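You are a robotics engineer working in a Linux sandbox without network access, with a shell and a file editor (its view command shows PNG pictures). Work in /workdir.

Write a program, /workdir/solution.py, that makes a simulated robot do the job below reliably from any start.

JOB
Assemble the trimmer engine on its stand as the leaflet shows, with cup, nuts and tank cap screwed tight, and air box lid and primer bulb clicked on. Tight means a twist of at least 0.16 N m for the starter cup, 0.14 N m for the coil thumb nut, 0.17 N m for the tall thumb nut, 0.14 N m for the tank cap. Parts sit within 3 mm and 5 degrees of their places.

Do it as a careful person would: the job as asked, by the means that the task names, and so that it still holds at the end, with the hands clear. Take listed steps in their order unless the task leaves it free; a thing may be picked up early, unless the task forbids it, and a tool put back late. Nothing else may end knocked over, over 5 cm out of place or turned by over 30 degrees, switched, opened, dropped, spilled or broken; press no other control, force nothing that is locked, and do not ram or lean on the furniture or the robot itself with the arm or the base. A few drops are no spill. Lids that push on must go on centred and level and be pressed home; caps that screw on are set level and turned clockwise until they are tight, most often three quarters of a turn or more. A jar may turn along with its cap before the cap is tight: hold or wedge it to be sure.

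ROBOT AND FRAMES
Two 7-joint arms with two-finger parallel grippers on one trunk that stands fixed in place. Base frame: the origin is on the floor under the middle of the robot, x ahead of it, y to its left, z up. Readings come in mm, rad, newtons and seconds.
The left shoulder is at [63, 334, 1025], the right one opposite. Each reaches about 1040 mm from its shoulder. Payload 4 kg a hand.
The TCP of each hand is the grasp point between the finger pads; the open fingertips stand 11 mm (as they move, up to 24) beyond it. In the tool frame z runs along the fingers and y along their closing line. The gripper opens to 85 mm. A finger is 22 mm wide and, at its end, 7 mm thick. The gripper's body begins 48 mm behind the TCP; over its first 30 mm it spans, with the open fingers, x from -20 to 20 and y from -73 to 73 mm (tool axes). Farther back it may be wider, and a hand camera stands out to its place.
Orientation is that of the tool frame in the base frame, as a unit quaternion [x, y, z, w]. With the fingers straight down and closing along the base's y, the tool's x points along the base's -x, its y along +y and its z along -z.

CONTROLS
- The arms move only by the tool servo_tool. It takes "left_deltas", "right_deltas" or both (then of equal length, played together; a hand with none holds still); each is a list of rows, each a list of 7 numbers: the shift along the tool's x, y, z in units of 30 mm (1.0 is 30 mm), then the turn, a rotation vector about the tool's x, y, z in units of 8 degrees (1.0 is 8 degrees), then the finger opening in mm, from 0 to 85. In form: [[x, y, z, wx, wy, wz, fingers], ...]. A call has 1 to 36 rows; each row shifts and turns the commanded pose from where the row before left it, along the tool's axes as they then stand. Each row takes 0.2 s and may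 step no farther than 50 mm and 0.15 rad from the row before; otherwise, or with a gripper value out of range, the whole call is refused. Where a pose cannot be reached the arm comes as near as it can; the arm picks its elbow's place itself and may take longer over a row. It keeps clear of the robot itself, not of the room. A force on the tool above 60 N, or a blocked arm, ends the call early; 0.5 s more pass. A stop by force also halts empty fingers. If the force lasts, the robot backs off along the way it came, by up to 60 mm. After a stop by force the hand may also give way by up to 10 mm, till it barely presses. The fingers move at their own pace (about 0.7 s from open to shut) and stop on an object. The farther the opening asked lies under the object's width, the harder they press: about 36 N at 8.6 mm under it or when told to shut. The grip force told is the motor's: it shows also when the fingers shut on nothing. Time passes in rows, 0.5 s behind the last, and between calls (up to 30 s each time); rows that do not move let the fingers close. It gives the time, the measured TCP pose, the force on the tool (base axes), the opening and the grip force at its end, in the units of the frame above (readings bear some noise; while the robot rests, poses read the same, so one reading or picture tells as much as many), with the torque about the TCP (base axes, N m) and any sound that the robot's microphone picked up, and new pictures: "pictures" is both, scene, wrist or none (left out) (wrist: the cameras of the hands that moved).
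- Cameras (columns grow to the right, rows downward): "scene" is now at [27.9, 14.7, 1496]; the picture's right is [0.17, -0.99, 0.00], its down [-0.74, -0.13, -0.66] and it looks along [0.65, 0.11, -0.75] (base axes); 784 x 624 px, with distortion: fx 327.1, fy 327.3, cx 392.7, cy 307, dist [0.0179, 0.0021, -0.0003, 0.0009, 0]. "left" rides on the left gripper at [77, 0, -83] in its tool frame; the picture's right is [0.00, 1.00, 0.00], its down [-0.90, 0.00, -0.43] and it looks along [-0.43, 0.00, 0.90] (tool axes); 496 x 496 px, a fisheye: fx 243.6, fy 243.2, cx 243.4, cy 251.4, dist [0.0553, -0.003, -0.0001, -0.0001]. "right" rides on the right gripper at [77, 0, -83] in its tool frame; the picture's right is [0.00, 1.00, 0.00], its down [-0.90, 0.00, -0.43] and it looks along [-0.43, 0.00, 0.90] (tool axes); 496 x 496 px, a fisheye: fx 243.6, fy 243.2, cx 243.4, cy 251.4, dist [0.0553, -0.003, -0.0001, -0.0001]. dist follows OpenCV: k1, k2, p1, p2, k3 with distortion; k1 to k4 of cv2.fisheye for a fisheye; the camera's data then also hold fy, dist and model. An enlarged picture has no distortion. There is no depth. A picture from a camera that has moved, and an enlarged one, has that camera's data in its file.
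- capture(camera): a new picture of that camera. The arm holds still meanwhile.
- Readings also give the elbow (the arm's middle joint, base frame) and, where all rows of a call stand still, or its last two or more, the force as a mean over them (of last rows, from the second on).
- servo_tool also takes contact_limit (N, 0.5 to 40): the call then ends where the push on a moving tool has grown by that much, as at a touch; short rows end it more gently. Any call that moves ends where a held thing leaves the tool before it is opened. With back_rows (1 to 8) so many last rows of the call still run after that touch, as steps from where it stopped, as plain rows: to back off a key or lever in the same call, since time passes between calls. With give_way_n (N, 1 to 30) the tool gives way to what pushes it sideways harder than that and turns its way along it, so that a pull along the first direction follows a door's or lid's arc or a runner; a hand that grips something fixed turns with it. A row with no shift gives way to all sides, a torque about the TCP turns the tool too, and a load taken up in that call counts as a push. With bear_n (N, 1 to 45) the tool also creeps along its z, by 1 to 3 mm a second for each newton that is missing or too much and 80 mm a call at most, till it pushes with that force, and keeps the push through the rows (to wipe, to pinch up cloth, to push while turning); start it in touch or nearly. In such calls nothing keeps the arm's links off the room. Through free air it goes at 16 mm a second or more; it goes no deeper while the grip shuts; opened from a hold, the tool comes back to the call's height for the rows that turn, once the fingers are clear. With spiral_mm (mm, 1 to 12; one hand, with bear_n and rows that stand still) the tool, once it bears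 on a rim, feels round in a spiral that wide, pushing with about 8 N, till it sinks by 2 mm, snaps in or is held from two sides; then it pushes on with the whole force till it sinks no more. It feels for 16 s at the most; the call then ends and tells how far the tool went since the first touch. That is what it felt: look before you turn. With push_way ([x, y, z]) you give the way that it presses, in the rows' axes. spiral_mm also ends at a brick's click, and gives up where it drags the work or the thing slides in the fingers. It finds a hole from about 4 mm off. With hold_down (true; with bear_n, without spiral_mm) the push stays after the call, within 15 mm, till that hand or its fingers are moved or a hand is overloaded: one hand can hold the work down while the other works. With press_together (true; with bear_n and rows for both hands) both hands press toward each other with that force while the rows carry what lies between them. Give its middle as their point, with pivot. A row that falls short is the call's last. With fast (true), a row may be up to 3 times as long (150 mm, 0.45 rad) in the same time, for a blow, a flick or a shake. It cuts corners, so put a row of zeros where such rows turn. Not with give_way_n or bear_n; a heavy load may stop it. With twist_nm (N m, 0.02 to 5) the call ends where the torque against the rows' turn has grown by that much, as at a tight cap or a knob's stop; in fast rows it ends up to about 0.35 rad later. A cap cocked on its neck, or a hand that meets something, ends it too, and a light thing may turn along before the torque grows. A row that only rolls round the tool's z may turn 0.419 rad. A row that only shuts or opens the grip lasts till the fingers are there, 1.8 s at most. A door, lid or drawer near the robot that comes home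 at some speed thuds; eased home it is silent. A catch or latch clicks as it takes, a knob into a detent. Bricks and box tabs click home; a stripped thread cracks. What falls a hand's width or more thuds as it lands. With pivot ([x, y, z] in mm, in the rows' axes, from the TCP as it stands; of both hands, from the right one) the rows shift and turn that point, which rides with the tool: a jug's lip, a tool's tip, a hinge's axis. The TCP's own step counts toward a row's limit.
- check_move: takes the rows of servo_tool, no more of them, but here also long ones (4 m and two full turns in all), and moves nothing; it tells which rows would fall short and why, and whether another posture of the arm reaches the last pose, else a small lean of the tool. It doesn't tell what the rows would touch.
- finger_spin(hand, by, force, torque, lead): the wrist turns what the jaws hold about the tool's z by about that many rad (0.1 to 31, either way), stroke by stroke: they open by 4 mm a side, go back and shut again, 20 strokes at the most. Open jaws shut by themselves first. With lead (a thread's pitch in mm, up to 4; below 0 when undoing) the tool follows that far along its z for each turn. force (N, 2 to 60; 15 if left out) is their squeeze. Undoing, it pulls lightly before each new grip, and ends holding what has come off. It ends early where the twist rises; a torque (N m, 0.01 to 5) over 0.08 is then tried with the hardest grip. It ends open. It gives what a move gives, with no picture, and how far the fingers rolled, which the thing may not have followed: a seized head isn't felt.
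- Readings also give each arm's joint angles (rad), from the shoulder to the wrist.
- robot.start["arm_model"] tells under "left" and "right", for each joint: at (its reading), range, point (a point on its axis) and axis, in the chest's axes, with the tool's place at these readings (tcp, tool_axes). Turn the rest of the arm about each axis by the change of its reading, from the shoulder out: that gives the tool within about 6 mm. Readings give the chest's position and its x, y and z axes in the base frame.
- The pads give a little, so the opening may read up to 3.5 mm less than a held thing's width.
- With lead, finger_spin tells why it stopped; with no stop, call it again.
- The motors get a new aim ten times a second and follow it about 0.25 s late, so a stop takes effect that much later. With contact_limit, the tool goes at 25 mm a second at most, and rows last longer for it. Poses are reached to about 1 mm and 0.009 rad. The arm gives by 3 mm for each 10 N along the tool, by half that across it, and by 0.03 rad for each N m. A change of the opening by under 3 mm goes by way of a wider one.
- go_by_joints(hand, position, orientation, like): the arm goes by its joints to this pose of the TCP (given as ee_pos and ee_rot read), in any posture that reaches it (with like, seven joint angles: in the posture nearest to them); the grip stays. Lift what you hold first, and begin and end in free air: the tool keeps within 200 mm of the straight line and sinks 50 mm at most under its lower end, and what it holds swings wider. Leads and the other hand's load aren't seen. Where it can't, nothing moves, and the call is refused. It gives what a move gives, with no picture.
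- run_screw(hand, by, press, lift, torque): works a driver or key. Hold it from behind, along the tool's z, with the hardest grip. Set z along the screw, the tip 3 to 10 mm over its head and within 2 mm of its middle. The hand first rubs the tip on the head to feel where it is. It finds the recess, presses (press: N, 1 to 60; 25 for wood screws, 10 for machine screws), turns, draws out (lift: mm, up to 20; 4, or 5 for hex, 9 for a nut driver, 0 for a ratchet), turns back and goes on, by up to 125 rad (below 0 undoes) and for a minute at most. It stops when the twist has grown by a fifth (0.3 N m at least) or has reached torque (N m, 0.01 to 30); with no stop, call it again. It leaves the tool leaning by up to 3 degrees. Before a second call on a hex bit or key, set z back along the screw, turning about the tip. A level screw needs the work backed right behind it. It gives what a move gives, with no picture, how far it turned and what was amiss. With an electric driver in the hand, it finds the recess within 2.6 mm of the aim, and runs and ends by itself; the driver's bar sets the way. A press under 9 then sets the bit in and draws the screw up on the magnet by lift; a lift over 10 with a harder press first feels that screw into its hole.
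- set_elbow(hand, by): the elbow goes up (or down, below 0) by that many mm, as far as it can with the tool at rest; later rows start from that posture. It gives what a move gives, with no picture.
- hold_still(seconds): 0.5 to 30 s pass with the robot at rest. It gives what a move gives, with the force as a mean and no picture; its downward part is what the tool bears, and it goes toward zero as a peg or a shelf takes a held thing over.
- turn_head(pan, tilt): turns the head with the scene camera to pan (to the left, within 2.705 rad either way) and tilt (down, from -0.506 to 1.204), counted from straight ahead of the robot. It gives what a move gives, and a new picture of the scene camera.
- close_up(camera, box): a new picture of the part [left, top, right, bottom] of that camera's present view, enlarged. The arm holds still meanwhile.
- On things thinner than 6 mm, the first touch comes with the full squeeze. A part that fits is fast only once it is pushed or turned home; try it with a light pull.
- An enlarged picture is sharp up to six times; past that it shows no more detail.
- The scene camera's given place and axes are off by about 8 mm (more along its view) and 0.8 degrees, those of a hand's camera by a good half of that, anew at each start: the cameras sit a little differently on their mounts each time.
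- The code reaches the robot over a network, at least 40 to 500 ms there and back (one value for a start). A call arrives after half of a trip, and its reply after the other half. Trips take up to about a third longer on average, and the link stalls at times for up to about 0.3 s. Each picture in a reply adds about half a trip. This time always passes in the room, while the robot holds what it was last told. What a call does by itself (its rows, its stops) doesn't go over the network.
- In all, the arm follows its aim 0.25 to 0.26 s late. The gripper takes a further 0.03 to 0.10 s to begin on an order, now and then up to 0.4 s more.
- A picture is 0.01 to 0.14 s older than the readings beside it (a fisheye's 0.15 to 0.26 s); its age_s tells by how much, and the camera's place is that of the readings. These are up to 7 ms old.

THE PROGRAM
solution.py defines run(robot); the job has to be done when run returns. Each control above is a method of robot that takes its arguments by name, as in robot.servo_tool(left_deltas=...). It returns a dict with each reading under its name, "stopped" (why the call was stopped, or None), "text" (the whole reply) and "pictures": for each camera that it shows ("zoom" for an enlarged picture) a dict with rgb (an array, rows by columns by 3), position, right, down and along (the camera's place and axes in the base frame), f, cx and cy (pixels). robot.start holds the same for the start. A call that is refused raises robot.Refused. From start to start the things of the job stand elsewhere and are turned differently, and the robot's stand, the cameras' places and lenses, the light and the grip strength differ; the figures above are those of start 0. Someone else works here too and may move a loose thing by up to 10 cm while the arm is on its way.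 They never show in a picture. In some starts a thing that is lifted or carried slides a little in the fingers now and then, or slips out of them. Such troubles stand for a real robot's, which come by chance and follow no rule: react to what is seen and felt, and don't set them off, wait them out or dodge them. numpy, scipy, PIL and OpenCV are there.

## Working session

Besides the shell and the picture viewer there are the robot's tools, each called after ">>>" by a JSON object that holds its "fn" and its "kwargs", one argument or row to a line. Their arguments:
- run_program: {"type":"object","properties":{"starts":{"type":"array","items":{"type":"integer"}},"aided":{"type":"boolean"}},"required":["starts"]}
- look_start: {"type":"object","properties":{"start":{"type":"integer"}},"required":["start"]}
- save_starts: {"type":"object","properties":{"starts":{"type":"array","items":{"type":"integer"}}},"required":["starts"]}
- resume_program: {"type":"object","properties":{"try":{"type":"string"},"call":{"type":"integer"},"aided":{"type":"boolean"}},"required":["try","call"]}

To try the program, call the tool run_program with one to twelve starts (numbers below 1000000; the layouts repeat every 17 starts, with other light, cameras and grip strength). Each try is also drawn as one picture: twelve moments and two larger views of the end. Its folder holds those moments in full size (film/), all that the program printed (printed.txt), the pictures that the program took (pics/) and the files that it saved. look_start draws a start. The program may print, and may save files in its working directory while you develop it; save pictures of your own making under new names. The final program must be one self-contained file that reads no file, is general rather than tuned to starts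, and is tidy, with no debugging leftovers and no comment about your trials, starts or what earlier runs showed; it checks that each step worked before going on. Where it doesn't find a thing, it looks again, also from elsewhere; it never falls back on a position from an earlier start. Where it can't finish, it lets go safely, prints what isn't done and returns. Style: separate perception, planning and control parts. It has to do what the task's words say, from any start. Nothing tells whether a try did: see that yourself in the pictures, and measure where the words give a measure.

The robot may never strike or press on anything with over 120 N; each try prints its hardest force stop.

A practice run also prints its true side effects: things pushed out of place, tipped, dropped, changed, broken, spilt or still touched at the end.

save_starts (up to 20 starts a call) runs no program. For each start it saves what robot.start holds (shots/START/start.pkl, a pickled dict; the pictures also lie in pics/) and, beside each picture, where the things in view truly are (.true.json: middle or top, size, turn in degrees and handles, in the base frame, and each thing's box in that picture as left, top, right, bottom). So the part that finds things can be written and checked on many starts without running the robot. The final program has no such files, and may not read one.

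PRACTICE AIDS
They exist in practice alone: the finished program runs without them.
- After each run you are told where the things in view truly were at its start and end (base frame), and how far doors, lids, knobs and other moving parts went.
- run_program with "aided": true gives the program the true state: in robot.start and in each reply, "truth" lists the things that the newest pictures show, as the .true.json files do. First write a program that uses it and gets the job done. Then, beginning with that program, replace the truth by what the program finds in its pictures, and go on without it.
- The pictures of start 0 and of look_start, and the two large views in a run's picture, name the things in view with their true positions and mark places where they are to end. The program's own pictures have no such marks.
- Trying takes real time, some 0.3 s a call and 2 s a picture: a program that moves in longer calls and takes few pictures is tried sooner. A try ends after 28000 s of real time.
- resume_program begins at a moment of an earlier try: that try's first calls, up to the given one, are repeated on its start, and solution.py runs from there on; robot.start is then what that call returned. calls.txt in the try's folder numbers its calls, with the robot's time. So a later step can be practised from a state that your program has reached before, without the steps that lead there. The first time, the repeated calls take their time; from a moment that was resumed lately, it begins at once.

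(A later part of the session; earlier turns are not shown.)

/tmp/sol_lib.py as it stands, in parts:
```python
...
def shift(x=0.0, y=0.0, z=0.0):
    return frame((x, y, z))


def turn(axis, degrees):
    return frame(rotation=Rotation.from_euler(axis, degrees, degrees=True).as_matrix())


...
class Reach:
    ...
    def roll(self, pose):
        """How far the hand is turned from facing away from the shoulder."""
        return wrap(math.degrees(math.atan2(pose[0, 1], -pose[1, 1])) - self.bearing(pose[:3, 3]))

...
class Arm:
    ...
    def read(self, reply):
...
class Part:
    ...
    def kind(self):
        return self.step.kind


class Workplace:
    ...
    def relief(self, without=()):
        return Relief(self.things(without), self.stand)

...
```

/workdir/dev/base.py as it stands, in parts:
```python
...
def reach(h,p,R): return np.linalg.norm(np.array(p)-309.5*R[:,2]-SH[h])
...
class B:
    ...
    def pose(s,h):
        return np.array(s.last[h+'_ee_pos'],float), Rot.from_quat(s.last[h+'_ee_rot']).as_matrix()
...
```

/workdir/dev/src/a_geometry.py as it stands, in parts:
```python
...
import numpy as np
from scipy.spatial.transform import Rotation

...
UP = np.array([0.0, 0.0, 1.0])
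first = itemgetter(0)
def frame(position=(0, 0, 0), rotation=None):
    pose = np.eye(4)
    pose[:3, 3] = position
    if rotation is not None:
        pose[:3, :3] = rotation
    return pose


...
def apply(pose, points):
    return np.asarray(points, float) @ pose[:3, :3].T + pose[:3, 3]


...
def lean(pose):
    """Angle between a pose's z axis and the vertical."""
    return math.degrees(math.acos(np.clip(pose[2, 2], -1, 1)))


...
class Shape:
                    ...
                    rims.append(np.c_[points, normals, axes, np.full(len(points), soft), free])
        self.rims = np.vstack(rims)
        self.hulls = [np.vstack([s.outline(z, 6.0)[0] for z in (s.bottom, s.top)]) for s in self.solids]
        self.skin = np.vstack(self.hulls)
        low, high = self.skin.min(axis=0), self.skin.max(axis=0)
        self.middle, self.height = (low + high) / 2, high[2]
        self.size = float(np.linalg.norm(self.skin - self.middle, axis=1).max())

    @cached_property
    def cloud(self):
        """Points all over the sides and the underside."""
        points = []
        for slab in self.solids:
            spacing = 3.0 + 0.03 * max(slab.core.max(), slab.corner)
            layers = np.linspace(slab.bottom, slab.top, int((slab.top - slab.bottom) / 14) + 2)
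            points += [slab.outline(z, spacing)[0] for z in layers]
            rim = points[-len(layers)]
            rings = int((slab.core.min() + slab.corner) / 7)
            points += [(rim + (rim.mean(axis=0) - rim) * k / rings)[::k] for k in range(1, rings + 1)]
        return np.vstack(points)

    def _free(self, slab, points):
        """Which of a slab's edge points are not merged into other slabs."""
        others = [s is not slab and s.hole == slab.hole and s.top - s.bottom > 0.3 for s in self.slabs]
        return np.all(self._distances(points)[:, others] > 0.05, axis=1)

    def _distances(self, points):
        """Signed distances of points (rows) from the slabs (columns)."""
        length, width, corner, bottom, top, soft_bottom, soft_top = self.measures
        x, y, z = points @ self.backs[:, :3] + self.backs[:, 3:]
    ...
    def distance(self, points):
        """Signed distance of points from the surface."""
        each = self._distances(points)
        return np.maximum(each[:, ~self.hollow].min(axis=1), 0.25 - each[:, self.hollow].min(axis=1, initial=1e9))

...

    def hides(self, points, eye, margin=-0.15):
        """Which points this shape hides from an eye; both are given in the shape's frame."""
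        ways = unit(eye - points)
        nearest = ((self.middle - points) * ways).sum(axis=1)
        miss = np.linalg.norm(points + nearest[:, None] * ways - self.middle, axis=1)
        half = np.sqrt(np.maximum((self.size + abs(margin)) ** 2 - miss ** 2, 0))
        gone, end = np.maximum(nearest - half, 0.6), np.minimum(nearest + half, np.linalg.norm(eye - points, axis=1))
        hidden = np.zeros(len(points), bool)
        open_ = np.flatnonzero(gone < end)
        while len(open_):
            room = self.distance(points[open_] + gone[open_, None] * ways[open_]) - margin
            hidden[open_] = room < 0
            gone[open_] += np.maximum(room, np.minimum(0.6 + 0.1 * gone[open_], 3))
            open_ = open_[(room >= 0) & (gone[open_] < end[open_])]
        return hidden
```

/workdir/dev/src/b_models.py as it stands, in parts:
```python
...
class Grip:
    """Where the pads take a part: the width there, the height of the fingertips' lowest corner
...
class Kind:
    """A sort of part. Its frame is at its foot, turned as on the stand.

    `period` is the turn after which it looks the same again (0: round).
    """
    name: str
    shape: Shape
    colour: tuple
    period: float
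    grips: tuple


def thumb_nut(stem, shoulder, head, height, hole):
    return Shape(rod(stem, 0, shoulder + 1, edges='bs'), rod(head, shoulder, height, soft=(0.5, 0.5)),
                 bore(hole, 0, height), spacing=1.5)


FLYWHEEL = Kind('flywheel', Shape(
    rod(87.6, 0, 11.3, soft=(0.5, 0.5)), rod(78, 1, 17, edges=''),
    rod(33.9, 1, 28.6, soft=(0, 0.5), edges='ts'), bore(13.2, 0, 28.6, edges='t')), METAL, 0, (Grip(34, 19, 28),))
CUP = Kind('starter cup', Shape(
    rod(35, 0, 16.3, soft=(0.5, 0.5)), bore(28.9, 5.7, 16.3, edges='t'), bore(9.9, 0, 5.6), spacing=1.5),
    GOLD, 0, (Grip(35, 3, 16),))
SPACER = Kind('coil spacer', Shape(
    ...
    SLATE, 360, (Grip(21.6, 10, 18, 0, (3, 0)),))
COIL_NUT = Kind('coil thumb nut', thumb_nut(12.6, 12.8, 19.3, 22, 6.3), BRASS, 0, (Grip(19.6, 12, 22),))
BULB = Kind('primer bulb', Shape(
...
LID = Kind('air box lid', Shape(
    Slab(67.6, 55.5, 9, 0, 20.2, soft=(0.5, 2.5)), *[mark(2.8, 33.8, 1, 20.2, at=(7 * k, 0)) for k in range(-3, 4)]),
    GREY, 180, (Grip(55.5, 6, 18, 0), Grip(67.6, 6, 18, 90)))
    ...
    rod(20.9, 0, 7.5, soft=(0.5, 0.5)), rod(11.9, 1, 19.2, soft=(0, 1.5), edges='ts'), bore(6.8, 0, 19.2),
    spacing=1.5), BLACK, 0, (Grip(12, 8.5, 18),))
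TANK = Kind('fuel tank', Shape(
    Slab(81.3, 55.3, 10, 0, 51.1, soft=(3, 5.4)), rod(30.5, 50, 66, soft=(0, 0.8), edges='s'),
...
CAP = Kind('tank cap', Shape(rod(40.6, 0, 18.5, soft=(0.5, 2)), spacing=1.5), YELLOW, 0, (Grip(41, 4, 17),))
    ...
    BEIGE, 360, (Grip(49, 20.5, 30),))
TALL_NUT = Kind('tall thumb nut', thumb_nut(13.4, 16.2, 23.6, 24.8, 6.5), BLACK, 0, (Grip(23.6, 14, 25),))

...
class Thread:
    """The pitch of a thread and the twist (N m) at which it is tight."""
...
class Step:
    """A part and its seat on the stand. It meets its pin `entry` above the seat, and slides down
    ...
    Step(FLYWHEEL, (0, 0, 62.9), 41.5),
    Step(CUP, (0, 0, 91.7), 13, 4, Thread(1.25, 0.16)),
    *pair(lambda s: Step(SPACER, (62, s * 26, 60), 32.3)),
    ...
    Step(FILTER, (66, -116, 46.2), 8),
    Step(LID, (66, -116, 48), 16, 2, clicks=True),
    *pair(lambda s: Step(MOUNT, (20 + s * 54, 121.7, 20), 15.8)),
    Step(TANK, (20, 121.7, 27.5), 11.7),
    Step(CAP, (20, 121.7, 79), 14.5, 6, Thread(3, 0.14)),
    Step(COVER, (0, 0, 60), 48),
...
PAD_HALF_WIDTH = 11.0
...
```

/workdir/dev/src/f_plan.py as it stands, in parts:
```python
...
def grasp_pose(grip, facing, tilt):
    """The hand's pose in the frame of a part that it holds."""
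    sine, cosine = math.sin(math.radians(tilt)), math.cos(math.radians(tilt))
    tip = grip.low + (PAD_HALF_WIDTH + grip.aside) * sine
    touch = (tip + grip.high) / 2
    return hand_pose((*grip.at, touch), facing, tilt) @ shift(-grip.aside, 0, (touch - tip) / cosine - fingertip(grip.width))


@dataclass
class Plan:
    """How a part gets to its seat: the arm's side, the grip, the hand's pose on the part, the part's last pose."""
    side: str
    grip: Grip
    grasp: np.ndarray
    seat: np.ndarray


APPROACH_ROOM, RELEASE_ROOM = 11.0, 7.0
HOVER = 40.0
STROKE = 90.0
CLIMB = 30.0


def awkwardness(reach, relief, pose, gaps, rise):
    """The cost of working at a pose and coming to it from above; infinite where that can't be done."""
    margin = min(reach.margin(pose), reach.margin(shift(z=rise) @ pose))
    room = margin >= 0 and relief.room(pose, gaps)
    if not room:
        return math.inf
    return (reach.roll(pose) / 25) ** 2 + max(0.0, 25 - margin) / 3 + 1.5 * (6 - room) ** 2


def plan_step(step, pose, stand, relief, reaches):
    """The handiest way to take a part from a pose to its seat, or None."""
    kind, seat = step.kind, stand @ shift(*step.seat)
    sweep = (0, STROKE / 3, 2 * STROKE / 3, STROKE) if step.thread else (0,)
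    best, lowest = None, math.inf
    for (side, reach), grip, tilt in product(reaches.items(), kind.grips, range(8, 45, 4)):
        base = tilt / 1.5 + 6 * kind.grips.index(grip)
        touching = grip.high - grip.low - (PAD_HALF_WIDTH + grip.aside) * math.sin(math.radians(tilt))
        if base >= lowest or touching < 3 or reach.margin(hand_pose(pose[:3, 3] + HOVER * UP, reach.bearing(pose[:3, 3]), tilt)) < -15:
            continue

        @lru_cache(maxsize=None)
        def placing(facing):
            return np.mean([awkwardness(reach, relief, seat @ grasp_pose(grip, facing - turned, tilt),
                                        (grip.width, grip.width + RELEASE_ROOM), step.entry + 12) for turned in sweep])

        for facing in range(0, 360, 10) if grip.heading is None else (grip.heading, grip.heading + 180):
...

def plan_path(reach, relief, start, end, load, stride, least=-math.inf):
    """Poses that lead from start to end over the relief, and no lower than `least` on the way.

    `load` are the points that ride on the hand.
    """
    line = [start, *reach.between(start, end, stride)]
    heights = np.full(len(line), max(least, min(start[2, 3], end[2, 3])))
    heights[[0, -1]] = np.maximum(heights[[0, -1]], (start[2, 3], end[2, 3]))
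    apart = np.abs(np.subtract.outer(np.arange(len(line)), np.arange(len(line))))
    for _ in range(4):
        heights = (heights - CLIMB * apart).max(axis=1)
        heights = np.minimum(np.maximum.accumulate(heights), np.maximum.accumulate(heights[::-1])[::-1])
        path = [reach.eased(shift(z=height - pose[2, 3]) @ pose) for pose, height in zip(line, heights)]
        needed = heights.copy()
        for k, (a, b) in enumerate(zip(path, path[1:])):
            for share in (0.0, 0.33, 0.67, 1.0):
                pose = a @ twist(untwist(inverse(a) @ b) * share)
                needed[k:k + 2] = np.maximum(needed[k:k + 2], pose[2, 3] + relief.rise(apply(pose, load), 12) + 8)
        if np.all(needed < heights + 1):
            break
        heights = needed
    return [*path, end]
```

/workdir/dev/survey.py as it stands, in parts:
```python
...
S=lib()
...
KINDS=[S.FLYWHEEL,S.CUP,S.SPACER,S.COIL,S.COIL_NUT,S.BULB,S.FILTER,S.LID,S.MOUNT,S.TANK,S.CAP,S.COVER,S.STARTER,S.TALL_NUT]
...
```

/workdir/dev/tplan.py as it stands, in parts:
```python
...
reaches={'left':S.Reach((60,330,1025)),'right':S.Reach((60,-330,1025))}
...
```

```bash
cd /workdir/dev; cat lg.py; python3 lg.py 024_start0 288 317 right; python3 lg.py 024_start17 234 256 right
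```

```text
import sys,re
run,a,b=sys.argv[1],int(sys.argv[2]),int(sys.argv[3]); side=sys.argv[4] if len(sys.argv)>4 else 'left'
import glob
t=open(glob.glob(f'/workdir/runs/{run}*')[0]+'/calls.log').read()
for blk in re.split(r'^#',t,flags=re.M)[1:]:
    n=int(blk.split()[0])
    if a<=n<=b:
        g=lambda k:(re.search('^'+side+'_'+k+r': (.*)$',blk,re.M) or [0,''])[1].replace(',','')
        head=re.sub(r"'(pivot|push_way)': \[[^\]]*\]",r'\1',blk.split('\n')[0]).replace("'",'').replace('servo_tool','')
        tail=blk.split('head pan, tilt')[-1].split('\n',1)[1].strip()[:160] if 'head pan' in blk else ''
        print(head[:70],g('ee_pos'),'F',g('mean force') or g('wrist_force'),'M',g('moment'),g('finger_gap'),g('gripper_force'),g('joint angles') if len(sys.argv)>5 else '',tail)
288  {right_deltas: 14 rows, pivot} [692.1 153.1 900.0] F [0.7 0.1 0.3] M [-0.05 0.03 0.01] 30.5 0.1  
289  {right_deltas: 12 rows, pivot, twist_nm: 0.17} [683.3 164.3 899.5] F [-0.6 -0.4 -0.2] M [0.09 -0.07 -0.08] 23.4 35.7  stopped in row 12 (right hand): the torque grew by the amount asked; the commanded pose is now the measured one
290  {right_deltas: 13 rows, pivot} [692.2 153.1 900.5] F [-0.2 -0.5 1.0] M [-0.01 -0.01 0.01] 29.8 0.1  
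291  {right_deltas: 3 rows} [692.9 153.1 901.0] F [0.33 0.05 1.7] M [0.03 0.0 -0.02] 24.0 35.8  
292  {right_deltas: 3 rows, pivot} [692.4 153.2 901.0] F [2.42 0.8 2.5] M [0.07 -0.02 0.05] 24.0 35.5  
293  {right_deltas: 3 rows, pivot} [691.9 153.1 901.0] F [3.18 2.33 2.07] M [0.13 -0.05 0.15] 24.0 36.0  
294  {right_deltas: 3 rows, pivot} [691.4 153.3 901.0] F [3.94 2.41 2.16] M [0.08 -0.04 0.1] 24.0 35.4  
295  {right_deltas: 3 rows, pivot} [690.7 153.6 901.0] F [0.22 0.12 2.61] M [0.0 -0.2 0.16] 24.0 36.2  
296  {right_deltas: 3 rows, pivot} [690.2 153.7 901.0] F [2.67 2.38 2.4] M [0.09 -0.03 0.14] 24.0 36.3  
297  {right_deltas: 3 rows, pivot} [689.7 153.9 901.0] F [0.86 1.8 2.2] M [0.08 -0.1 0.18] 24.0 35.4  
298  {right_deltas: 3 rows, pivot} [688.7 153.8 901.0] F [0.46 0.99 2.94] M [-0.02 -0.14 0.1] 24.0 35.8  
299  {right_deltas: 3 rows, pivot} [687.9 153.7 901.2] F [-1.07 -0.61 3.38] M [0.0 -0.07 -0.05] 23.7 35.5  
300  {right_deltas: 3 rows, pivot} [687.0 153.6 901.6] F [-1.67 -1.52 3.87] M [-0.06 -0.08 0.15] 23.3 36.4  
301  {right_deltas: 3 rows, pivot} [686.1 153.8 901.7] F [-3.0 -1.92 3.71] M [0.03 -0.01 0.22] 23.3 35.8  
302  {right_deltas: 3 rows, pivot} [685.3 153.9 901.8] F [-3.7 -2.44 4.64] M [0.02 0.02 0.15] 23.3 36.0  
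303  {right_deltas: 3 rows, pivot} [684.7 154.2 901.9] F [-4.75 -3.6 5.36] M [-0.09 -0.03 0.05] 23.3 35.8  
304  {right_deltas: 3 rows, pivot} [684.0 153.0 909.0] F [-8.01 -6.01 9.9] M [-0.08 0.04 0.08] 0.1 27.1  
305  {right_deltas: 3 rows, pivot} [683.7 151.4 908.1] F [-1.1 -1.9 2.1] M [-0.02 0.03 0.03] 0.1 26.8  stopped in row 2 (right hand): the held thing left the tool; the commanded pose is now the measured one
306  {right_deltas: 3 rows, pivot} [683.6 151.7 908.3] F [-3.15 -2.69 2.65] M [-0.02 0.05 0.01] 0.1 26.7  
307  {right_deltas: 3 rows, pivot} [683.5 151.9 908.3] F [-3.27 -4.22 2.88] M [-0.1 0.07 0.06] 0.1 27.3  
308  {right_deltas: 3 rows, pivot} [683.4 152.2 908.5] F [-3.52 -2.87 3.03] M [-0.06 0.06 0.01] 0.1 27.2  
309  {right_deltas: 3 rows, pivot} [683.3 152.8 908.8] F [-3.02 -2.82 2.77] M [-0.07 0.05 -0.01] 0.1 27.0  
310  {right_deltas: 3 rows, pivot} [683.1 153.6 909.1] F [-1.67 -3.15 2.39] M [-0.08 0.14 0.03] 0.1 26.8  
311  {right_deltas: 3 rows, pivot} [682.2 154.9 909.3] F [-1.37 -2.48 2.61] M [-0.05 0.03 0.0] 0.1 27.4  
312  {right_deltas: 3 rows, pivot} [682.2 156.7 909.7] F [-0.59 -0.53 1.13] M [-0.02 0.02 0.01] 0.1 26.9  
313  {right_deltas: 3 rows, pivot} [682.7 157.3 909.7] F [0.19 -0.52 1.95] M [0.0 0.02 0.0] 0.1 27.3  
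314  {right_deltas: 3 rows, pivot} [682.4 157.8 909.7] F [-0.17 -1.72 2.26] M [-0.04 -0.01 -0.05] 0.1 26.9  
315  {right_deltas: 3 rows, pivot} [680.7 159.2 909.5] F [0.28 -0.67 2.54] M [-0.03 0.02 0.02] 0.1 27.0  
316  {right_deltas: 3 rows} [681.6 158.8 909.1] F [0.0 -0.51 0.97] M [0.0 0.02 -0.01] 30.8 0.1  
317  {right_deltas: 8 rows} [681.7 158.1 953.3] F [0.06 -0.22 -0.03] M [0.01 0.02 -0.01] 30.8 0.1  
234  {right_deltas: 4 rows} [692.7 152.3 913.1] F [-0.35 0.32 -0.09] M [0.0 0.01 -0.03] 23.9 22.7  
235  {right_deltas: 5 rows, contact_limit: 8} [693.2 152.4 906.1] F [0.07 0.47 3.96] M [0.04 0.05 -0.01] 23.9 22.5  
236  {right_deltas: 12 rows, pivot, twist_nm: 0.17} [683.8 165.8 906.0] F [-1.9 -0.6 5.8] M [-0.07 0.0 0.01] 23.9 22.5  
237  {right_deltas: 14 rows, pivot} [692.0 153.9 902.3] F [0.4 0.4 1.0] M [0.01 0.0 -0.01] 30.8 0.1  
238  {right_deltas: 12 rows, pivot, twist_nm: 0.17} [684.3 165.8 902.2] F [0.7 -0.8 0.9] M [-0.03 -0.06 0.0] 23.9 22.8  
239  {right_deltas: 14 rows, pivot} [692.6 153.2 906.0] F [0.5 0.0 -0.7] M [0.01 -0.01 0.0] 31.4 0.0  
240  {right_deltas: 12 rows, pivot, twist_nm: 0.17} [683.9 166.0 905.9] F [-0.4 0.0 3.2] M [-0.02 0.0 -0.01] 23.8 22.5  
241  {right_deltas: 14 rows, pivot} [692.5 152.9 906.0] F [0.0 -0.1 0.4] M [-0.01 0.01 0.0] 30.7 0.0  
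242  {right_deltas: 12 rows, pivot, twist_nm: 0.17} [683.9 166.1 905.7] F [-1.0 -0.7 3.9] M [-0.04 0.02 0.01] 23.9 23.3  
243  {right_deltas: 14 rows, pivot} [692.5 152.6 905.3] F [-0.2 -0.4 -0.5] M [0.01 -0.04 -0.03] 30.9 0.1  
244  {right_deltas: 12 rows, pivot, twist_nm: 0.17} [683.4 166.1 905.3] F [-2.5 -0.9 2.2] M [-0.03 0.06 -0.06] 23.9 22.9  
245  {right_deltas: 14 rows, pivot} [692.3 153.3 905.2] F [-0.5 -1.1 0.1] M [0.0 0.01 -0.02] 30.8 0.2  
246  {right_deltas: 12 rows, pivot, twist_nm: 0.17} [684.1 166.2 905.6] F [-1.7 -3.5 2.3] M [0.0 0.02 -0.03] 24.0 22.7  
247  {right_deltas: 14 rows, pivot} [693.3 153.2 906.4] F [-0.5 0.0 -0.4] M [0.01 0.05 -0.02] 30.5 0.0  
248  {right_deltas: 12 rows, pivot, twist_nm: 0.17} [684.4 166.0 905.5] F [2.7 -0.9 0.6] M [-0.2 -0.07 0.03] 23.9 22.5  
249  {right_deltas: 14 rows, pivot} [692.6 153.7 905.2] F [-0.3 -0.1 0.0] M [0.01 0.02 0.01] 30.7 0.3  
250  {right_deltas: 12 rows, pivot, twist_nm: 0.17} [684.4 166.0 905.1] F [2.1 -0.6 1.0] M [0.01 -0.04 0.05] 23.8 23.1  
251  {right_deltas: 14 rows, pivot} [693.0 153.0 904.8] F [0.6 -0.1 1.2] M [-0.01 -0.02 -0.02] 30.7 0.1  
252  {right_deltas: 12 rows, pivot, twist_nm: 0.17} [684.0 165.8 904.7] F [-2.5 -0.3 1.1] M [0.01 0.05 -0.05] 24.0 22.8  
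253  {right_deltas: 14 rows, pivot} [691.7 153.8 905.6] F [1.0 -0.2 0.9] M [0.0 0.01 -0.02] 31.1 0.1  
254  {right_deltas: 12 rows, pivot, twist_nm: 0.17} [680.0 167.7 912.5] F [-1.8 1.0 2.0] M [0.03 0.07 0.0] 0.1 18.7  stopped in row 12 (right hand): the torque grew by the amount asked; the commanded pose is now the measured one
255  {left_deltas: 5 rows} [680.0 167.7 912.5] F [-2.51 0.63 2.5] M [-0.02 0.06 -0.02] 0.1 18.6  
256  {right_deltas: 3 rows} [680.4 167.7 912.3] F [-1.88 1.56 2.78] M [0.0 0.02 0.01] 8.1 0.1  
```

```bash
cd /workdir/dev; for s in 0 1 2 3 5 17; do echo "== $s"; grep -B3 -E 'SLID' ../runs/024_start$s/notes.txt | grep -E 'hold|gripped' | cut -c1-170; done; echo; cat ../runs/024_start*/notes.txt | grep ' hold ' | awk '{print $5, $7, $9}' | tr -d '[]' | sort -n | awk '{printf "%s/%s/%s  ", $1,$2,$3}'; echo; cat ../runs/024_start*/notes.txt | grep ' seen ' | awk '{printf "%s ", $NF}'; echo; grep -h -o 'heard: [^|]*' ../runs/0*/calls.log | sort | uniq -c
```

```text
== 0
72: hold [-0.03 -0.00 0.06 0.01 0.02 0.01] 1.00 42.00
74: hold [-0.02 -0.00 -2.2 0.02 -3.2 0.03] 1.00 42.00
== 1
== 2
107: hold [0.02 -0.00 -0.02 -0.02 -0.13 -0.00] 0.93 13.60
109: hold [0.25 -0.11 -0.24 0.01 5.1 -0.00] 0.88 13.60
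== 3
53: hold [0.06 -0.08 0.33 0.03 3.1 -0.00] 0.98 19.60
55: hold [0.15 -0.10 0.04 0.02 6.4 -0.00] 0.90 19.60
== 5
109: hold [0.07 -0.01 -0.36 0.01 0.90 0.00] 0.92 13.90
111: hold [0.19 0.02 0.05 -0.02 5.0 0.00] 0.89 13.90
== 17
228: gripped 23.90 22.30 [-0.13 0.02 0.05] [-0.24 -0.14 -1.5 -0.13 -0.05 -0.40] bias [0.63 0.10 -2.7 0.07 0.45 -0.00]
230: hold [-0.61 -0.14 2.1 0.01 -1.3 0.00] 0.87 23.90

-2.2/-3.2/1.00  -0.80/-1.6/0.95  -0.69/-0.93/0.80  -0.45/1.1/0.95  -0.38/-0.14/0.73  -0.38/0.68/0.91  -0.37/-0.03/0.98  -0.36/0.90/0.92  -0.35/-0.50/0.88  -0.35/0.05/0.87  -0.28/-2.1/0.94  -0.27/0.31/0.87  -0.26/-2.0/0.86  -0.26/-2.3/0.84  -0.25/-1.5/0.92  -0.24/-0.69/0.91  -0.24/5.1/0.88  -0.23/-1.7/1.00  -0.20/-1.6/0.95  -0.19/0.00/0.95  -0.18/-0.49/0.96  -0.17/-0.08/0.94  -0.16/-2.0/0.89  -0.15/-1.7/0.89  -0.15/-2.1/0.81  -0.14/0.03/0.92  -0.13/-1.9/0.87  -0.12/-0.47/0.86  -0.11/-1.7/0.83  -0.10/-1.9/0.79  -0.10/-2.0/0.89  -0.09/-2.9/0.70  -0.08/-0.15/0.96  -0.08/-0.22/0.97  -0.07/-0.04/0.99  -0.07/-1.8/0.81  -0.05/-0.08/0.99  -0.05/-0.98/0.95  -0.05/-0.99/0.98  -0.05/0.00/0.95  -0.05/0.08/0.93  -0.04/0.08/1.00  -0.03/-0.05/0.96  -0.03/-0.06/0.98  -0.03/-1.6/0.87  -0.03/-1.7/0.83  -0.03/0.09/0.99  -0.03/0.17/0.83  -0.02/-0.13/0.93  -0.02/0.01/0.93  -0.02/0.05/0.94  -0.02/0.07/0.89  -0.02/0.38/0.98  -0.01/0.35/0.97  0.01/-0.02/0.90  0.01/0.09/0.94  0.01/0.12/0.74  0.02/0.01/0.94  0.03/-0.03/0.93  0.03/0.10/0.95  0.03/0.25/0.82  0.04/-0.04/0.88  0.04/0.18/0.96  0.04/0.18/0.96  0.04/6.4/0.90  0.05/0.07/0.99  0.05/0.10/0.99  0.05/0.19/0.84  0.05/0.26/0.98  0.05/5.0/0.89  0.06/-1.9/0.75  0.06/0.02/1.00  0.06/0.03/0.90  0.06/0.09/0.89  0.07/-2.0/0.75  0.07/0.05/0.99  0.07/0.16/0.81  0.07/0.31/0.99  0.09/0.06/0.92  0.13/1.0/0.89  0.14/0.23/0.85  0.14/0.29/0.86  0.15/-0.75/0.93  0.17/0.89/0.80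  0.18/0.02/0.93  0.19/0.26/0.86  0.20/0.14/0.92  0.22/0.26/0.82  0.22/0.53/0.85  0.30/0.30/0.82  0.32/0.44/0.86  0.32/0.51/0.93  0.33/-0.20/0.91  0.33/3.1/0.98  0.38/0.88/0.91  0.39/0.30/0.84  0.44/-0.28/0.88  0.50/-0.30/0.89  0.52/0.27/0.94  0.57/0.60/0.93  0.82/1.5/0.81  0.84/0.84/0.90  0.96/1.3/0.91  2.1/-1.3/0.87  
1.00 0.97 0.09 1.00 1.00 0.99 0.99 0.84 0.83 0.85 0.90 0.89 0.89 0.91 0.89 0.95 0.89 0.79 0.81 0.85 0.87 1.00 0.97 1.00 1.00 1.00 1.00 0.90 0.94 0.86 0.92 0.93 0.88 0.96 0.92 0.95 0.92 0.84 0.82 0.87 0.91 1.00 0.97 1.00 0.99 0.98 0.96 0.86 0.78 0.84 0.84 0.84 0.78 0.93 0.94 0.96 0.91 0.05 0.63 0.74 0.84 0.84 0.68 0.74 0.91 0.95 0.96 0.93 1.00 0.82 0.86 0.79 0.83 0.90 0.00 0.99 0.98 1.00 1.00 1.00 1.00 0.85 0.92 0.85 0.84 0.91 0.85 0.91 0.93 0.93 0.93 0.76 0.79 0.91 0.90 0.75 0.76 0.95 0.93 0.99 0.97 0.99 0.97 0.91 0.86 0.87 0.96 
      9 heard: snap
```

```bash
cd /workdir/dev; cp -r src src_v24
python3 - <<'E'
import re
def sub(f,a,b,n=1):
    s=open(f).read(); assert s.count(a)>=1,(f,a); open(f,'w').write(s.replace(a,b) if n==0 else s.replace(a,b,n))
sub('src/b_models.py',"BLACK, 0, (Grip(23.6, 14, 25),))","BLACK, 0,\n                (Grip(23.6, 9, 25, aside=-2), Grip(23.6, 13, 25, aside=-3)))")
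sub('src/b_models.py',"(Grip(19.6, 12, 22),)","(Grip(19.6, 12, 22, aside=-2),)")
sub('src/b_models.py',"Step(LID, (66, -116, 48), 16, 2, clicks=True)","Step(LID, (66, -116, 49.2), 15, 1, clicks=True)")
sub('src/b_models.py',"Step(CAP, (20, 121.7, 79), 14.5, 6, Thread(3, 0.14))","Step(CAP, (20, 121.7, 79.3), 14.2, 6.7, Thread(3, 0.14))")
sub('src/b_models.py',"Step(CUP, (0, 0, 91.7), 13, 4,","Step(CUP, (0, 0, 92), 13, 4.2,")
s=open('src/f_plan.py').read()
a=s.index('@dataclass\nclass Plan'); b=s.index('def plan_path')
s=s[:a]+'''@dataclass
class Plan:
    """How a part is handled: the arm's side, the grip, the hand's pose on the part, and the part's last pose."""
    side: str
    grip: Grip
    grasp: np.ndarray
    goal: np.ndarray


APPROACH_ROOM, RELEASE_ROOM = 11.0, 7.0
HOVER = 40.0
FIRST_TURN, STROKE = 40, 90
CLIMB = 30.0


def awkwardness(reach, relief, pose, gaps, rise):
    """The cost of working at a pose and coming to it from above; infinite where that can't be done."""
    margin = min(reach.margin(pose), reach.margin(shift(z=rise) @ pose))
    room = margin >= 0 and relief.room(pose, gaps)
    if not room:
        return math.inf
    return (reach.roll(pose) / 25) ** 2 + max(0.0, 25 - margin) / 3 + 1.5 * (6 - room) ** 2


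def holds(kind, reaches):
    """The ways to hold an upright part, each with its cost: side, grip, the hand's tilt and its headings."""
    for side, grip, tilt in product(reaches, kind.grips, range(8, 45, 4)):
        if grip.high - grip.low - (PAD_HALF_WIDTH + grip.aside) * math.sin(math.radians(tilt)) >= 3:
            facings = range(0, 360, 10) if grip.heading is None else (grip.heading, grip.heading + 180)
            yield tilt / 1.5 + 6 * kind.grips.index(grip), side, grip, tilt, facings


def seat_costs(reach, relief, seat, grip, tilt, turning, rise):
    """A function of the hand's heading: the cost of holding a part on its seat and turning it clockwise."""
    @lru_cache(maxsize=None)
    def cost(facing):
        return awkwardness(reach, relief, seat @ grasp_pose(grip, facing, tilt),
                           (grip.width, grip.width + RELEASE_ROOM), rise)

    return lambda facing: np.mean([cost((facing - turned) % 360) for turned in range(0, turning + 1, 10)])


def plan_placing(step, pose, seat, relief, reaches):
    """The handiest way to take a part from a pose to its seat, or None."""
    best, lowest = None, math.inf
    for base, side, grip, tilt, facings in holds(step.kind, reaches):
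        if base >= lowest:
            continue
        placing = seat_costs(reaches[side], relief, seat, grip, tilt, FIRST_TURN * bool(step.thread), step.entry + 12)
        for facing in facings:
            grasp = grasp_pose(grip, facing, tilt)
            cost = base + awkwardness(reaches[side], relief, pose @ grasp,
                                      (grip.width, grip.width + APPROACH_ROOM), HOVER)
            for yaw in range(0, 360, step.kind.period or 10) if cost < lowest else ():
                if cost + placing(facing + yaw) < lowest:
                    best, lowest = Plan(side, grip, grasp, seat @ turn('z', yaw)), cost + placing(facing + yaw)
    return best


def plan_fastening(step, seat, relief, reaches):
    """The handiest way to hold a part on its seat while it is screwed or pressed home, or None."""
    best, lowest = None, math.inf
    for base, side, grip, tilt, facings in holds(step.kind, reaches):
        working = seat_costs(reaches[side], relief, seat, grip, tilt, STROKE * bool(step.thread), 25)
        for facing in facings if base < lowest else ():
            if base + working(facing) < lowest:
                best, lowest = Plan(side, grip, grasp_pose(grip, facing, tilt), seat), base + working(facing)
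    return best


'''+s[b:]
open('src/f_plan.py','w').write(s)
E
cat tplan.py; cat survey.py; cat offline.py | head -40
```

```text
from survey import *
import time,sys
lay=pickle.load(open('layouts.pkl','rb'))
reaches={'left':S.Reach((60,330,1025)),'right':S.Reach((60,-330,1025))}
print(len(S.HAND_BODY.cloud),len(S.fingers_shape(20).cloud))
for s in (range(17) if len(sys.argv)<2 else map(int,sys.argv[1:])):
    lf,P=lay[s]; P=list(P); t0=time.time(); o=[]
    for i,st in enumerate(S.STEPS):
        things=[(S.STAND,TRUE_STAND),(S.LEAFLET,lf)]+[(x.kind.shape,p) for j,(x,p) in enumerate(zip(S.STEPS,P)) if j!=i]
        rel=S.Relief(things,TRUE_STAND)
        pl=S.plan_step(st,P[i],TRUE_STAND,rel,reaches)
        if pl is None: o.append('%s NONE'%st.kind.name); P[i]=TRUE_STAND@S.shift(*st.seat); continue
        a,b=P[i]@pl.grasp,pl.seat@pl.grasp; r=reaches[pl.side]; w=pl.grip.width
        o.append('%s %s%d t%d r%d/%d m%d/%d'%(st.kind.name.split()[-1][:4],pl.side[0],st.kind.grips.index(pl.grip),round(180-S.lean(a)),r.roll(a),r.roll(b),rel.room(a,(w,w+11)),rel.room(b,(w,w+7))))
        P[i]=pl.seat
    print(s,'%.0fs'%(time.time()-t0),' | '.join(o))
import pickle,glob,json,numpy as np,cv2
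def lib():
    ns={}
    src=''.join(open(f).read() for f in sorted(glob.glob('/workdir/dev/src/*.py')))
    open('/tmp/sol_lib.py','w').write(src)
    import importlib,sys
    sys.path.insert(0,'/tmp'); import sol_lib; return sol_lib
def log(s):
    d=[p for p in glob.glob(f'/workdir/runs/01[012]_start{s}')][0]
    return pickle.load(open(d+'/log.pkl','rb'))
def truth(s):
    f=glob.glob(f'/workdir/shots/{s}/pics/*scene.true.json')[0]
    return json.load(open(f))
def grid(imgs,out,cols,w=None):
    if w: imgs=[cv2.resize(i,(w,int(i.shape[0]*w/i.shape[1])),interpolation=cv2.INTER_AREA) for i in imgs]
    H=max(i.shape[0] for i in imgs);W=max(i.shape[1] for i in imgs)
    rows=(len(imgs)+cols-1)//cols; o=np.zeros((rows*H,cols*W,3),np.uint8)
    for k,i in enumerate(imgs): o[k//cols*H:k//cols*H+i.shape[0],k%cols*W:k%cols*W+i.shape[1]]=i
    cv2.imwrite(out,o[...,::-1])
np.set_printoptions(suppress=True,precision=2,linewidth=170)
S=lib()
def view(e):
    v=S.View(e,e['pose'],[(S.fingers_shape(85),e['tool'])] if e.get('tool') is not None else [])
    return v
def draw(v,items,k=1,im=None,col=(0,255,0),screens=()):
    if im is None: im=cv2.resize(v.rgb,None,fx=k,fy=k,interpolation=cv2.INTER_CUBIC)
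    for shape,pose in items:
        P,T=v.edges_of(shape,pose,screens)
        for u in v.project(S.apply(pose,P)): cv2.circle(im,tuple(np.round(((u+0.5)*k-0.5)*16).astype(int)),14,col,-1,cv2.LINE_AA,4)
    return im
KINDS=[S.FLYWHEEL,S.CUP,S.SPACER,S.COIL,S.COIL_NUT,S.BULB,S.FILTER,S.LID,S.MOUNT,S.TANK,S.CAP,S.COVER,S.STARTER,S.TALL_NUT]
NAMES={'finned flywheel':S.FLYWHEEL,'pleated filter':S.FILTER,**{k.name:k for k in KINDS}}
TRUE_STAND=S.flat(695,100,740)
def true_parts(s):
    out=[]
    for t in truth(s)['things']:
        k=NAMES.get(t['name'])
        if k is None: continue
        yaw=t['yaw']+90
        p=S.flat(t['centre'][0],t['centre'][1],740,yaw)@S.shift(-k.shape.middle[0],-k.shape.middle[1])
        out.append((k,p))
    return out
def scene_views(s):
    l=log(s); vs=[view(e) for e in l['scene']]
    st=S.fit_pose([vs[4]],S.STAND,l['stand'],[10,10,20,0,0,3],reaches=(8,5,3,2))
    c0=S.inverse(vs[4].pose)@TRUE_STAND@S.inverse(st)@vs[4].pose
    c0=S.frame(c0[:3,3]) if 0 else c0
    six=S.untwist(c0)
    n=S.fit_edges([vs[4]],S.STAND,lambda n,c:(c@c0@S.twist(n),TRUE_STAND),[8,8,12,.8,.8,.8],(3,2,1.2,1,1))
    for v in vs: v.pose=v.pose@c0@S.twist(n)
    return vs
import sys,pickle,glob,json
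sys.path.insert(0,'/workdir/dev')
from geo import rundir
from mont import mont
for f in ('a_geometry','c_view'): exec(open(f'/workdir/dev/src/{f}.py').read())
np.set_printoptions(suppress=True,precision=2,linewidth=170)
def campose(p):
    return frame(p['position'],Rotation.from_matrix(np.array([p['right'],p['down'],p['along']],float).T).as_matrix())
MOUNT=shift(77,0,-83)@turn('y',-25.5)@turn('z',90)
def toolpose(e):
    h=e['hand'];return frame(e['read'][h+'_ee_pos'],Rotation.from_quat(e['read'][h+'_ee_rot']).as_matrix())
def fingers(gap):
    tip=11+13*math.sqrt(max(0,1-(gap/85)**2))
    return Shape(*[Slab(22,9,1,tip-40,tip,at=(0,s*(gap/2+4))) for s in (1,-1)],*[Slab(40,45,1,-70,tip-36,at=(0,s*(gap/2+16))) for s in (1,-1)],Slab(70,100,5,-150,-52,at=(0,0)))
def visible(v,shape,pose,occ=()):
    eye=apply(inverse(pose),v.eye)
    P,T,ok=shape.contour(eye)
    W=apply(pose,P); ok=ok&v.shows(v.project(W))
    i=np.flatnonzero(ok); ok[i]=~shape.hides(P[i],eye)
    for s,p in occ:
        i=np.flatnonzero(ok); ok[i]=~s.hides(apply(inverse(p),W[i]),apply(inverse(p),v.eye),1.5)
    return W,T@pose[:3,:3].T,ok
def draw(v,items,occ=(),k=1,im=None):
    if im is None: im=cv2.resize(v.rgb[:,:,::-1],None,fx=k,fy=k,interpolation=cv2.INTER_CUBIC)
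    for shape,pose in items:
        W,T,ok=visible(v,shape,pose,occ)
        for u in v.project(W[ok]): cv2.circle(im,tuple(np.round(((u+0.5)*k-0.5)*16).astype(int)),16,(0,255,0),-1,cv2.LINE_AA,4)
    return im
def bundle(entries,build,par,free,reaches=(8,5,3,2,2),prior={},show=True,occ_of=None):
    """entries: dicts with view; build(par,entries)-> list of (camera pose, shape, pose) per entry"""
    par={k:np.atleast_1d(np.array(v,float)) for k,v in par.items()}
    def unpack(x):
        q=dict(par);i=0
        for k in free: n=len(par[k]);q[k]=x[i:i+n];i+=n
        return {k:(v if len(v)>1 else float(v[0])) for k,v in q.items()}
    x=np.concatenate([par[k] for k in free]); x0=x.copy()
    sig=np.concatenate([np.broadcast_to(prior.get(k,10.0),par[k].shape) for k in free])
    for reach in reaches:
        obs=[];built=build(unpack(x),entries)
        for e,(cam,shape,pose) in zip(entries,built):
```

```bash
cd /workdir/dev
python3 - <<'E'
def sub(f,a,b,n=1):
    s=open(f).read(); assert s.count(a)>=1,(f,a); open(f,'w').write(s.replace(a,b) if n==0 else s.replace(a,b,n))
sub('src/a_geometry.py',"from scipy.spatial.transform","from scipy.spatial import ConvexHull\nfrom scipy.spatial.transform")
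sub('src/a_geometry.py','''    def _free(self, slab, points):''','''    @cached_property
    def centre_of_mass(self):
        low, high = self.skin.min(axis=0), self.skin.max(axis=0)
        grid = low + (high - low) * (np.indices((20, 20, 20)).reshape(3, -1).T + 0.5) / 20
        return grid[self.distance(grid) < 0].mean(axis=0)

    def resting_sides(self):
        """The outward normals of the sides on which the shape may come to rest, the steadiest first."""
        faces = ConvexHull(self.skin - self.centre_of_mass).equations
        normals, heights = faces[:, :3], -faces[:, 3]
        overhang = np.array([(normals @ under - heights).max() for under in normals * heights[:, None]])
        return normals[[k for k in np.lexsort((heights, overhang.round(2))) if overhang[k] < 0.03 * self.size]]

    def _free(self, slab, points):''')
sub('src/b_models.py','''    grips: tuple

''','''    grips: tuple

    @cached_property
    def rests(self):
        """The poses in which the part may lie on a floor at z = 0, its middle over the origin; upright first."""
        sides, turns = [-UP], np.array([turn('z', yaw)[:3, :3] for yaw in range(0, 360, self.period or 5)])
        for side in self.shape.resting_sides():
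            if np.max(turns @ side @ np.transpose(sides)) < math.cos(math.radians(13)):
                sides.append(side)
        tipped = [turn('y', math.degrees(math.acos(np.clip(-z, -1, 1)))) @ turn('z', -math.degrees(math.atan2(y, x)))
                  for x, y, z in np.array(sides) + 0.0]
        return [on_floor(self.shape, pose, (0, 0, 0)) for pose in tipped]

''')
sub('src/a_geometry.py','''    def hides(self, points, eye''','''    def hides(self, points, eye''')
open('src/a_geometry.py','a').write('''

def on_floor(shape, pose, spot):
    """A shape's pose, shifted so that it rests on the level of a spot with its middle over it."""
    return frame(np.subtract(spot, (*apply(pose, shape.middle)[:2], apply(pose, shape.skin)[:, 2].min()))) @ pose
''')
E
cat > t.py <<'E'
from survey import *
import time
for k in KINDS:
    t=time.time(); r=k.rests
    print(k.name,'com',k.shape.centre_of_mass,'%.1fs'%(time.time()-t),[(round(S.lean(p)),round(np.degrees(np.arctan2(-p[2,1],-p[2,0]))), round(S.apply(p,k.shape.centre_of_mass)[2])) for p in r])
E
python3 t.py
```

```text
flywheel com [0.   0.   9.64] 0.0s [(0, -180, 10), (180, 0, 19), (90, 123, 44)]
starter cup com [0.   0.   6.24] 0.0s [(0, -180, 6), (180, 0, 10), (90, 72, 17)]
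coil spacer com [0. 0. 5.] 0.0s [(0, -180, 5), (180, 0, 5), (90, -108, 7)]
ignition coil com [2.52 0.   7.62] 0.0s [(0, -180, 8), (180, 0, 12), (125, 180, 18), (90, 0, 19), (90, 29, 21), (90, -29, 21), (90, 180, 22), (90, -102, 35), (90, 102, 35), (90, 147, 27), (90, -147, 27)]
coil thumb nut com [ 0.    0.   13.93] 0.0s [(0, -180, 14), (180, 0, 8), (76, 90, 10), (90, 72, 10)]
primer bulb com [-0.    0.    8.26] 0.0s [(0, -180, 8), (90, -144, 10), (180, 0, 12)]
air filter com [-0. -0.  9.] 0.0s [(0, -180, 9), (180, 0, 9), (90, 90, 21), (90, 0, 27)]
air box lid com [-0.    0.   10.14] 0.0s [(0, -180, 10), (180, 0, 10), (90, -90, 28), (90, 180, 34), (90, 45, 39), (90, 135, 39)]
tank mount com [ 0.   -0.    6.25] 0.0s [(0, -180, 6), (111, 90, 10), (90, 126, 10), (180, 0, 13)]
fuel tank com [ 0.    0.   24.38] 0.0s [(0, -180, 24), (90, -90, 28), (180, 0, 42), (150, 0, 44), (154, -144, 44), (154, -36, 44), (117, 0, 48), (133, -87, 40), (145, -72, 43), (145, -108, 43)]
tank cap com [ 0.   -0.    9.21] 0.0s [(0, -180, 9), (180, 0, 9), (90, -18, 20)]
fan cover com [24.94 -0.   26.99] 0.0s [(0, -180, 27), (172, 0, 35), (68, -83, 56), (68, 83, 56), (90, -71, 61), (90, 71, 61), (90, 0, 69), (90, -136, 71), (90, 136, 71), (90, 30, 77), (90, -30, 77), (90, 174, 78), (90, -167, 77), (90, 154, 75), (78, -122, 70), (78, 122, 70)]
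pull starter com [-3.44 -0.   11.91] 0.0s [(0, -180, 12), (180, 0, 20), (90, -31, 45), (90, 31, 45), (90, 16, 45), (90, -16, 45), (90, 0, 45), (90, 180, 65), (90, -127, 58), (90, 127, 58)]
tall thumb nut com [-0.   -0.   16.35] 0.0s [(0, -180, 16), (180, 0, 8), (73, -72, 11), (90, 144, 12)]
```

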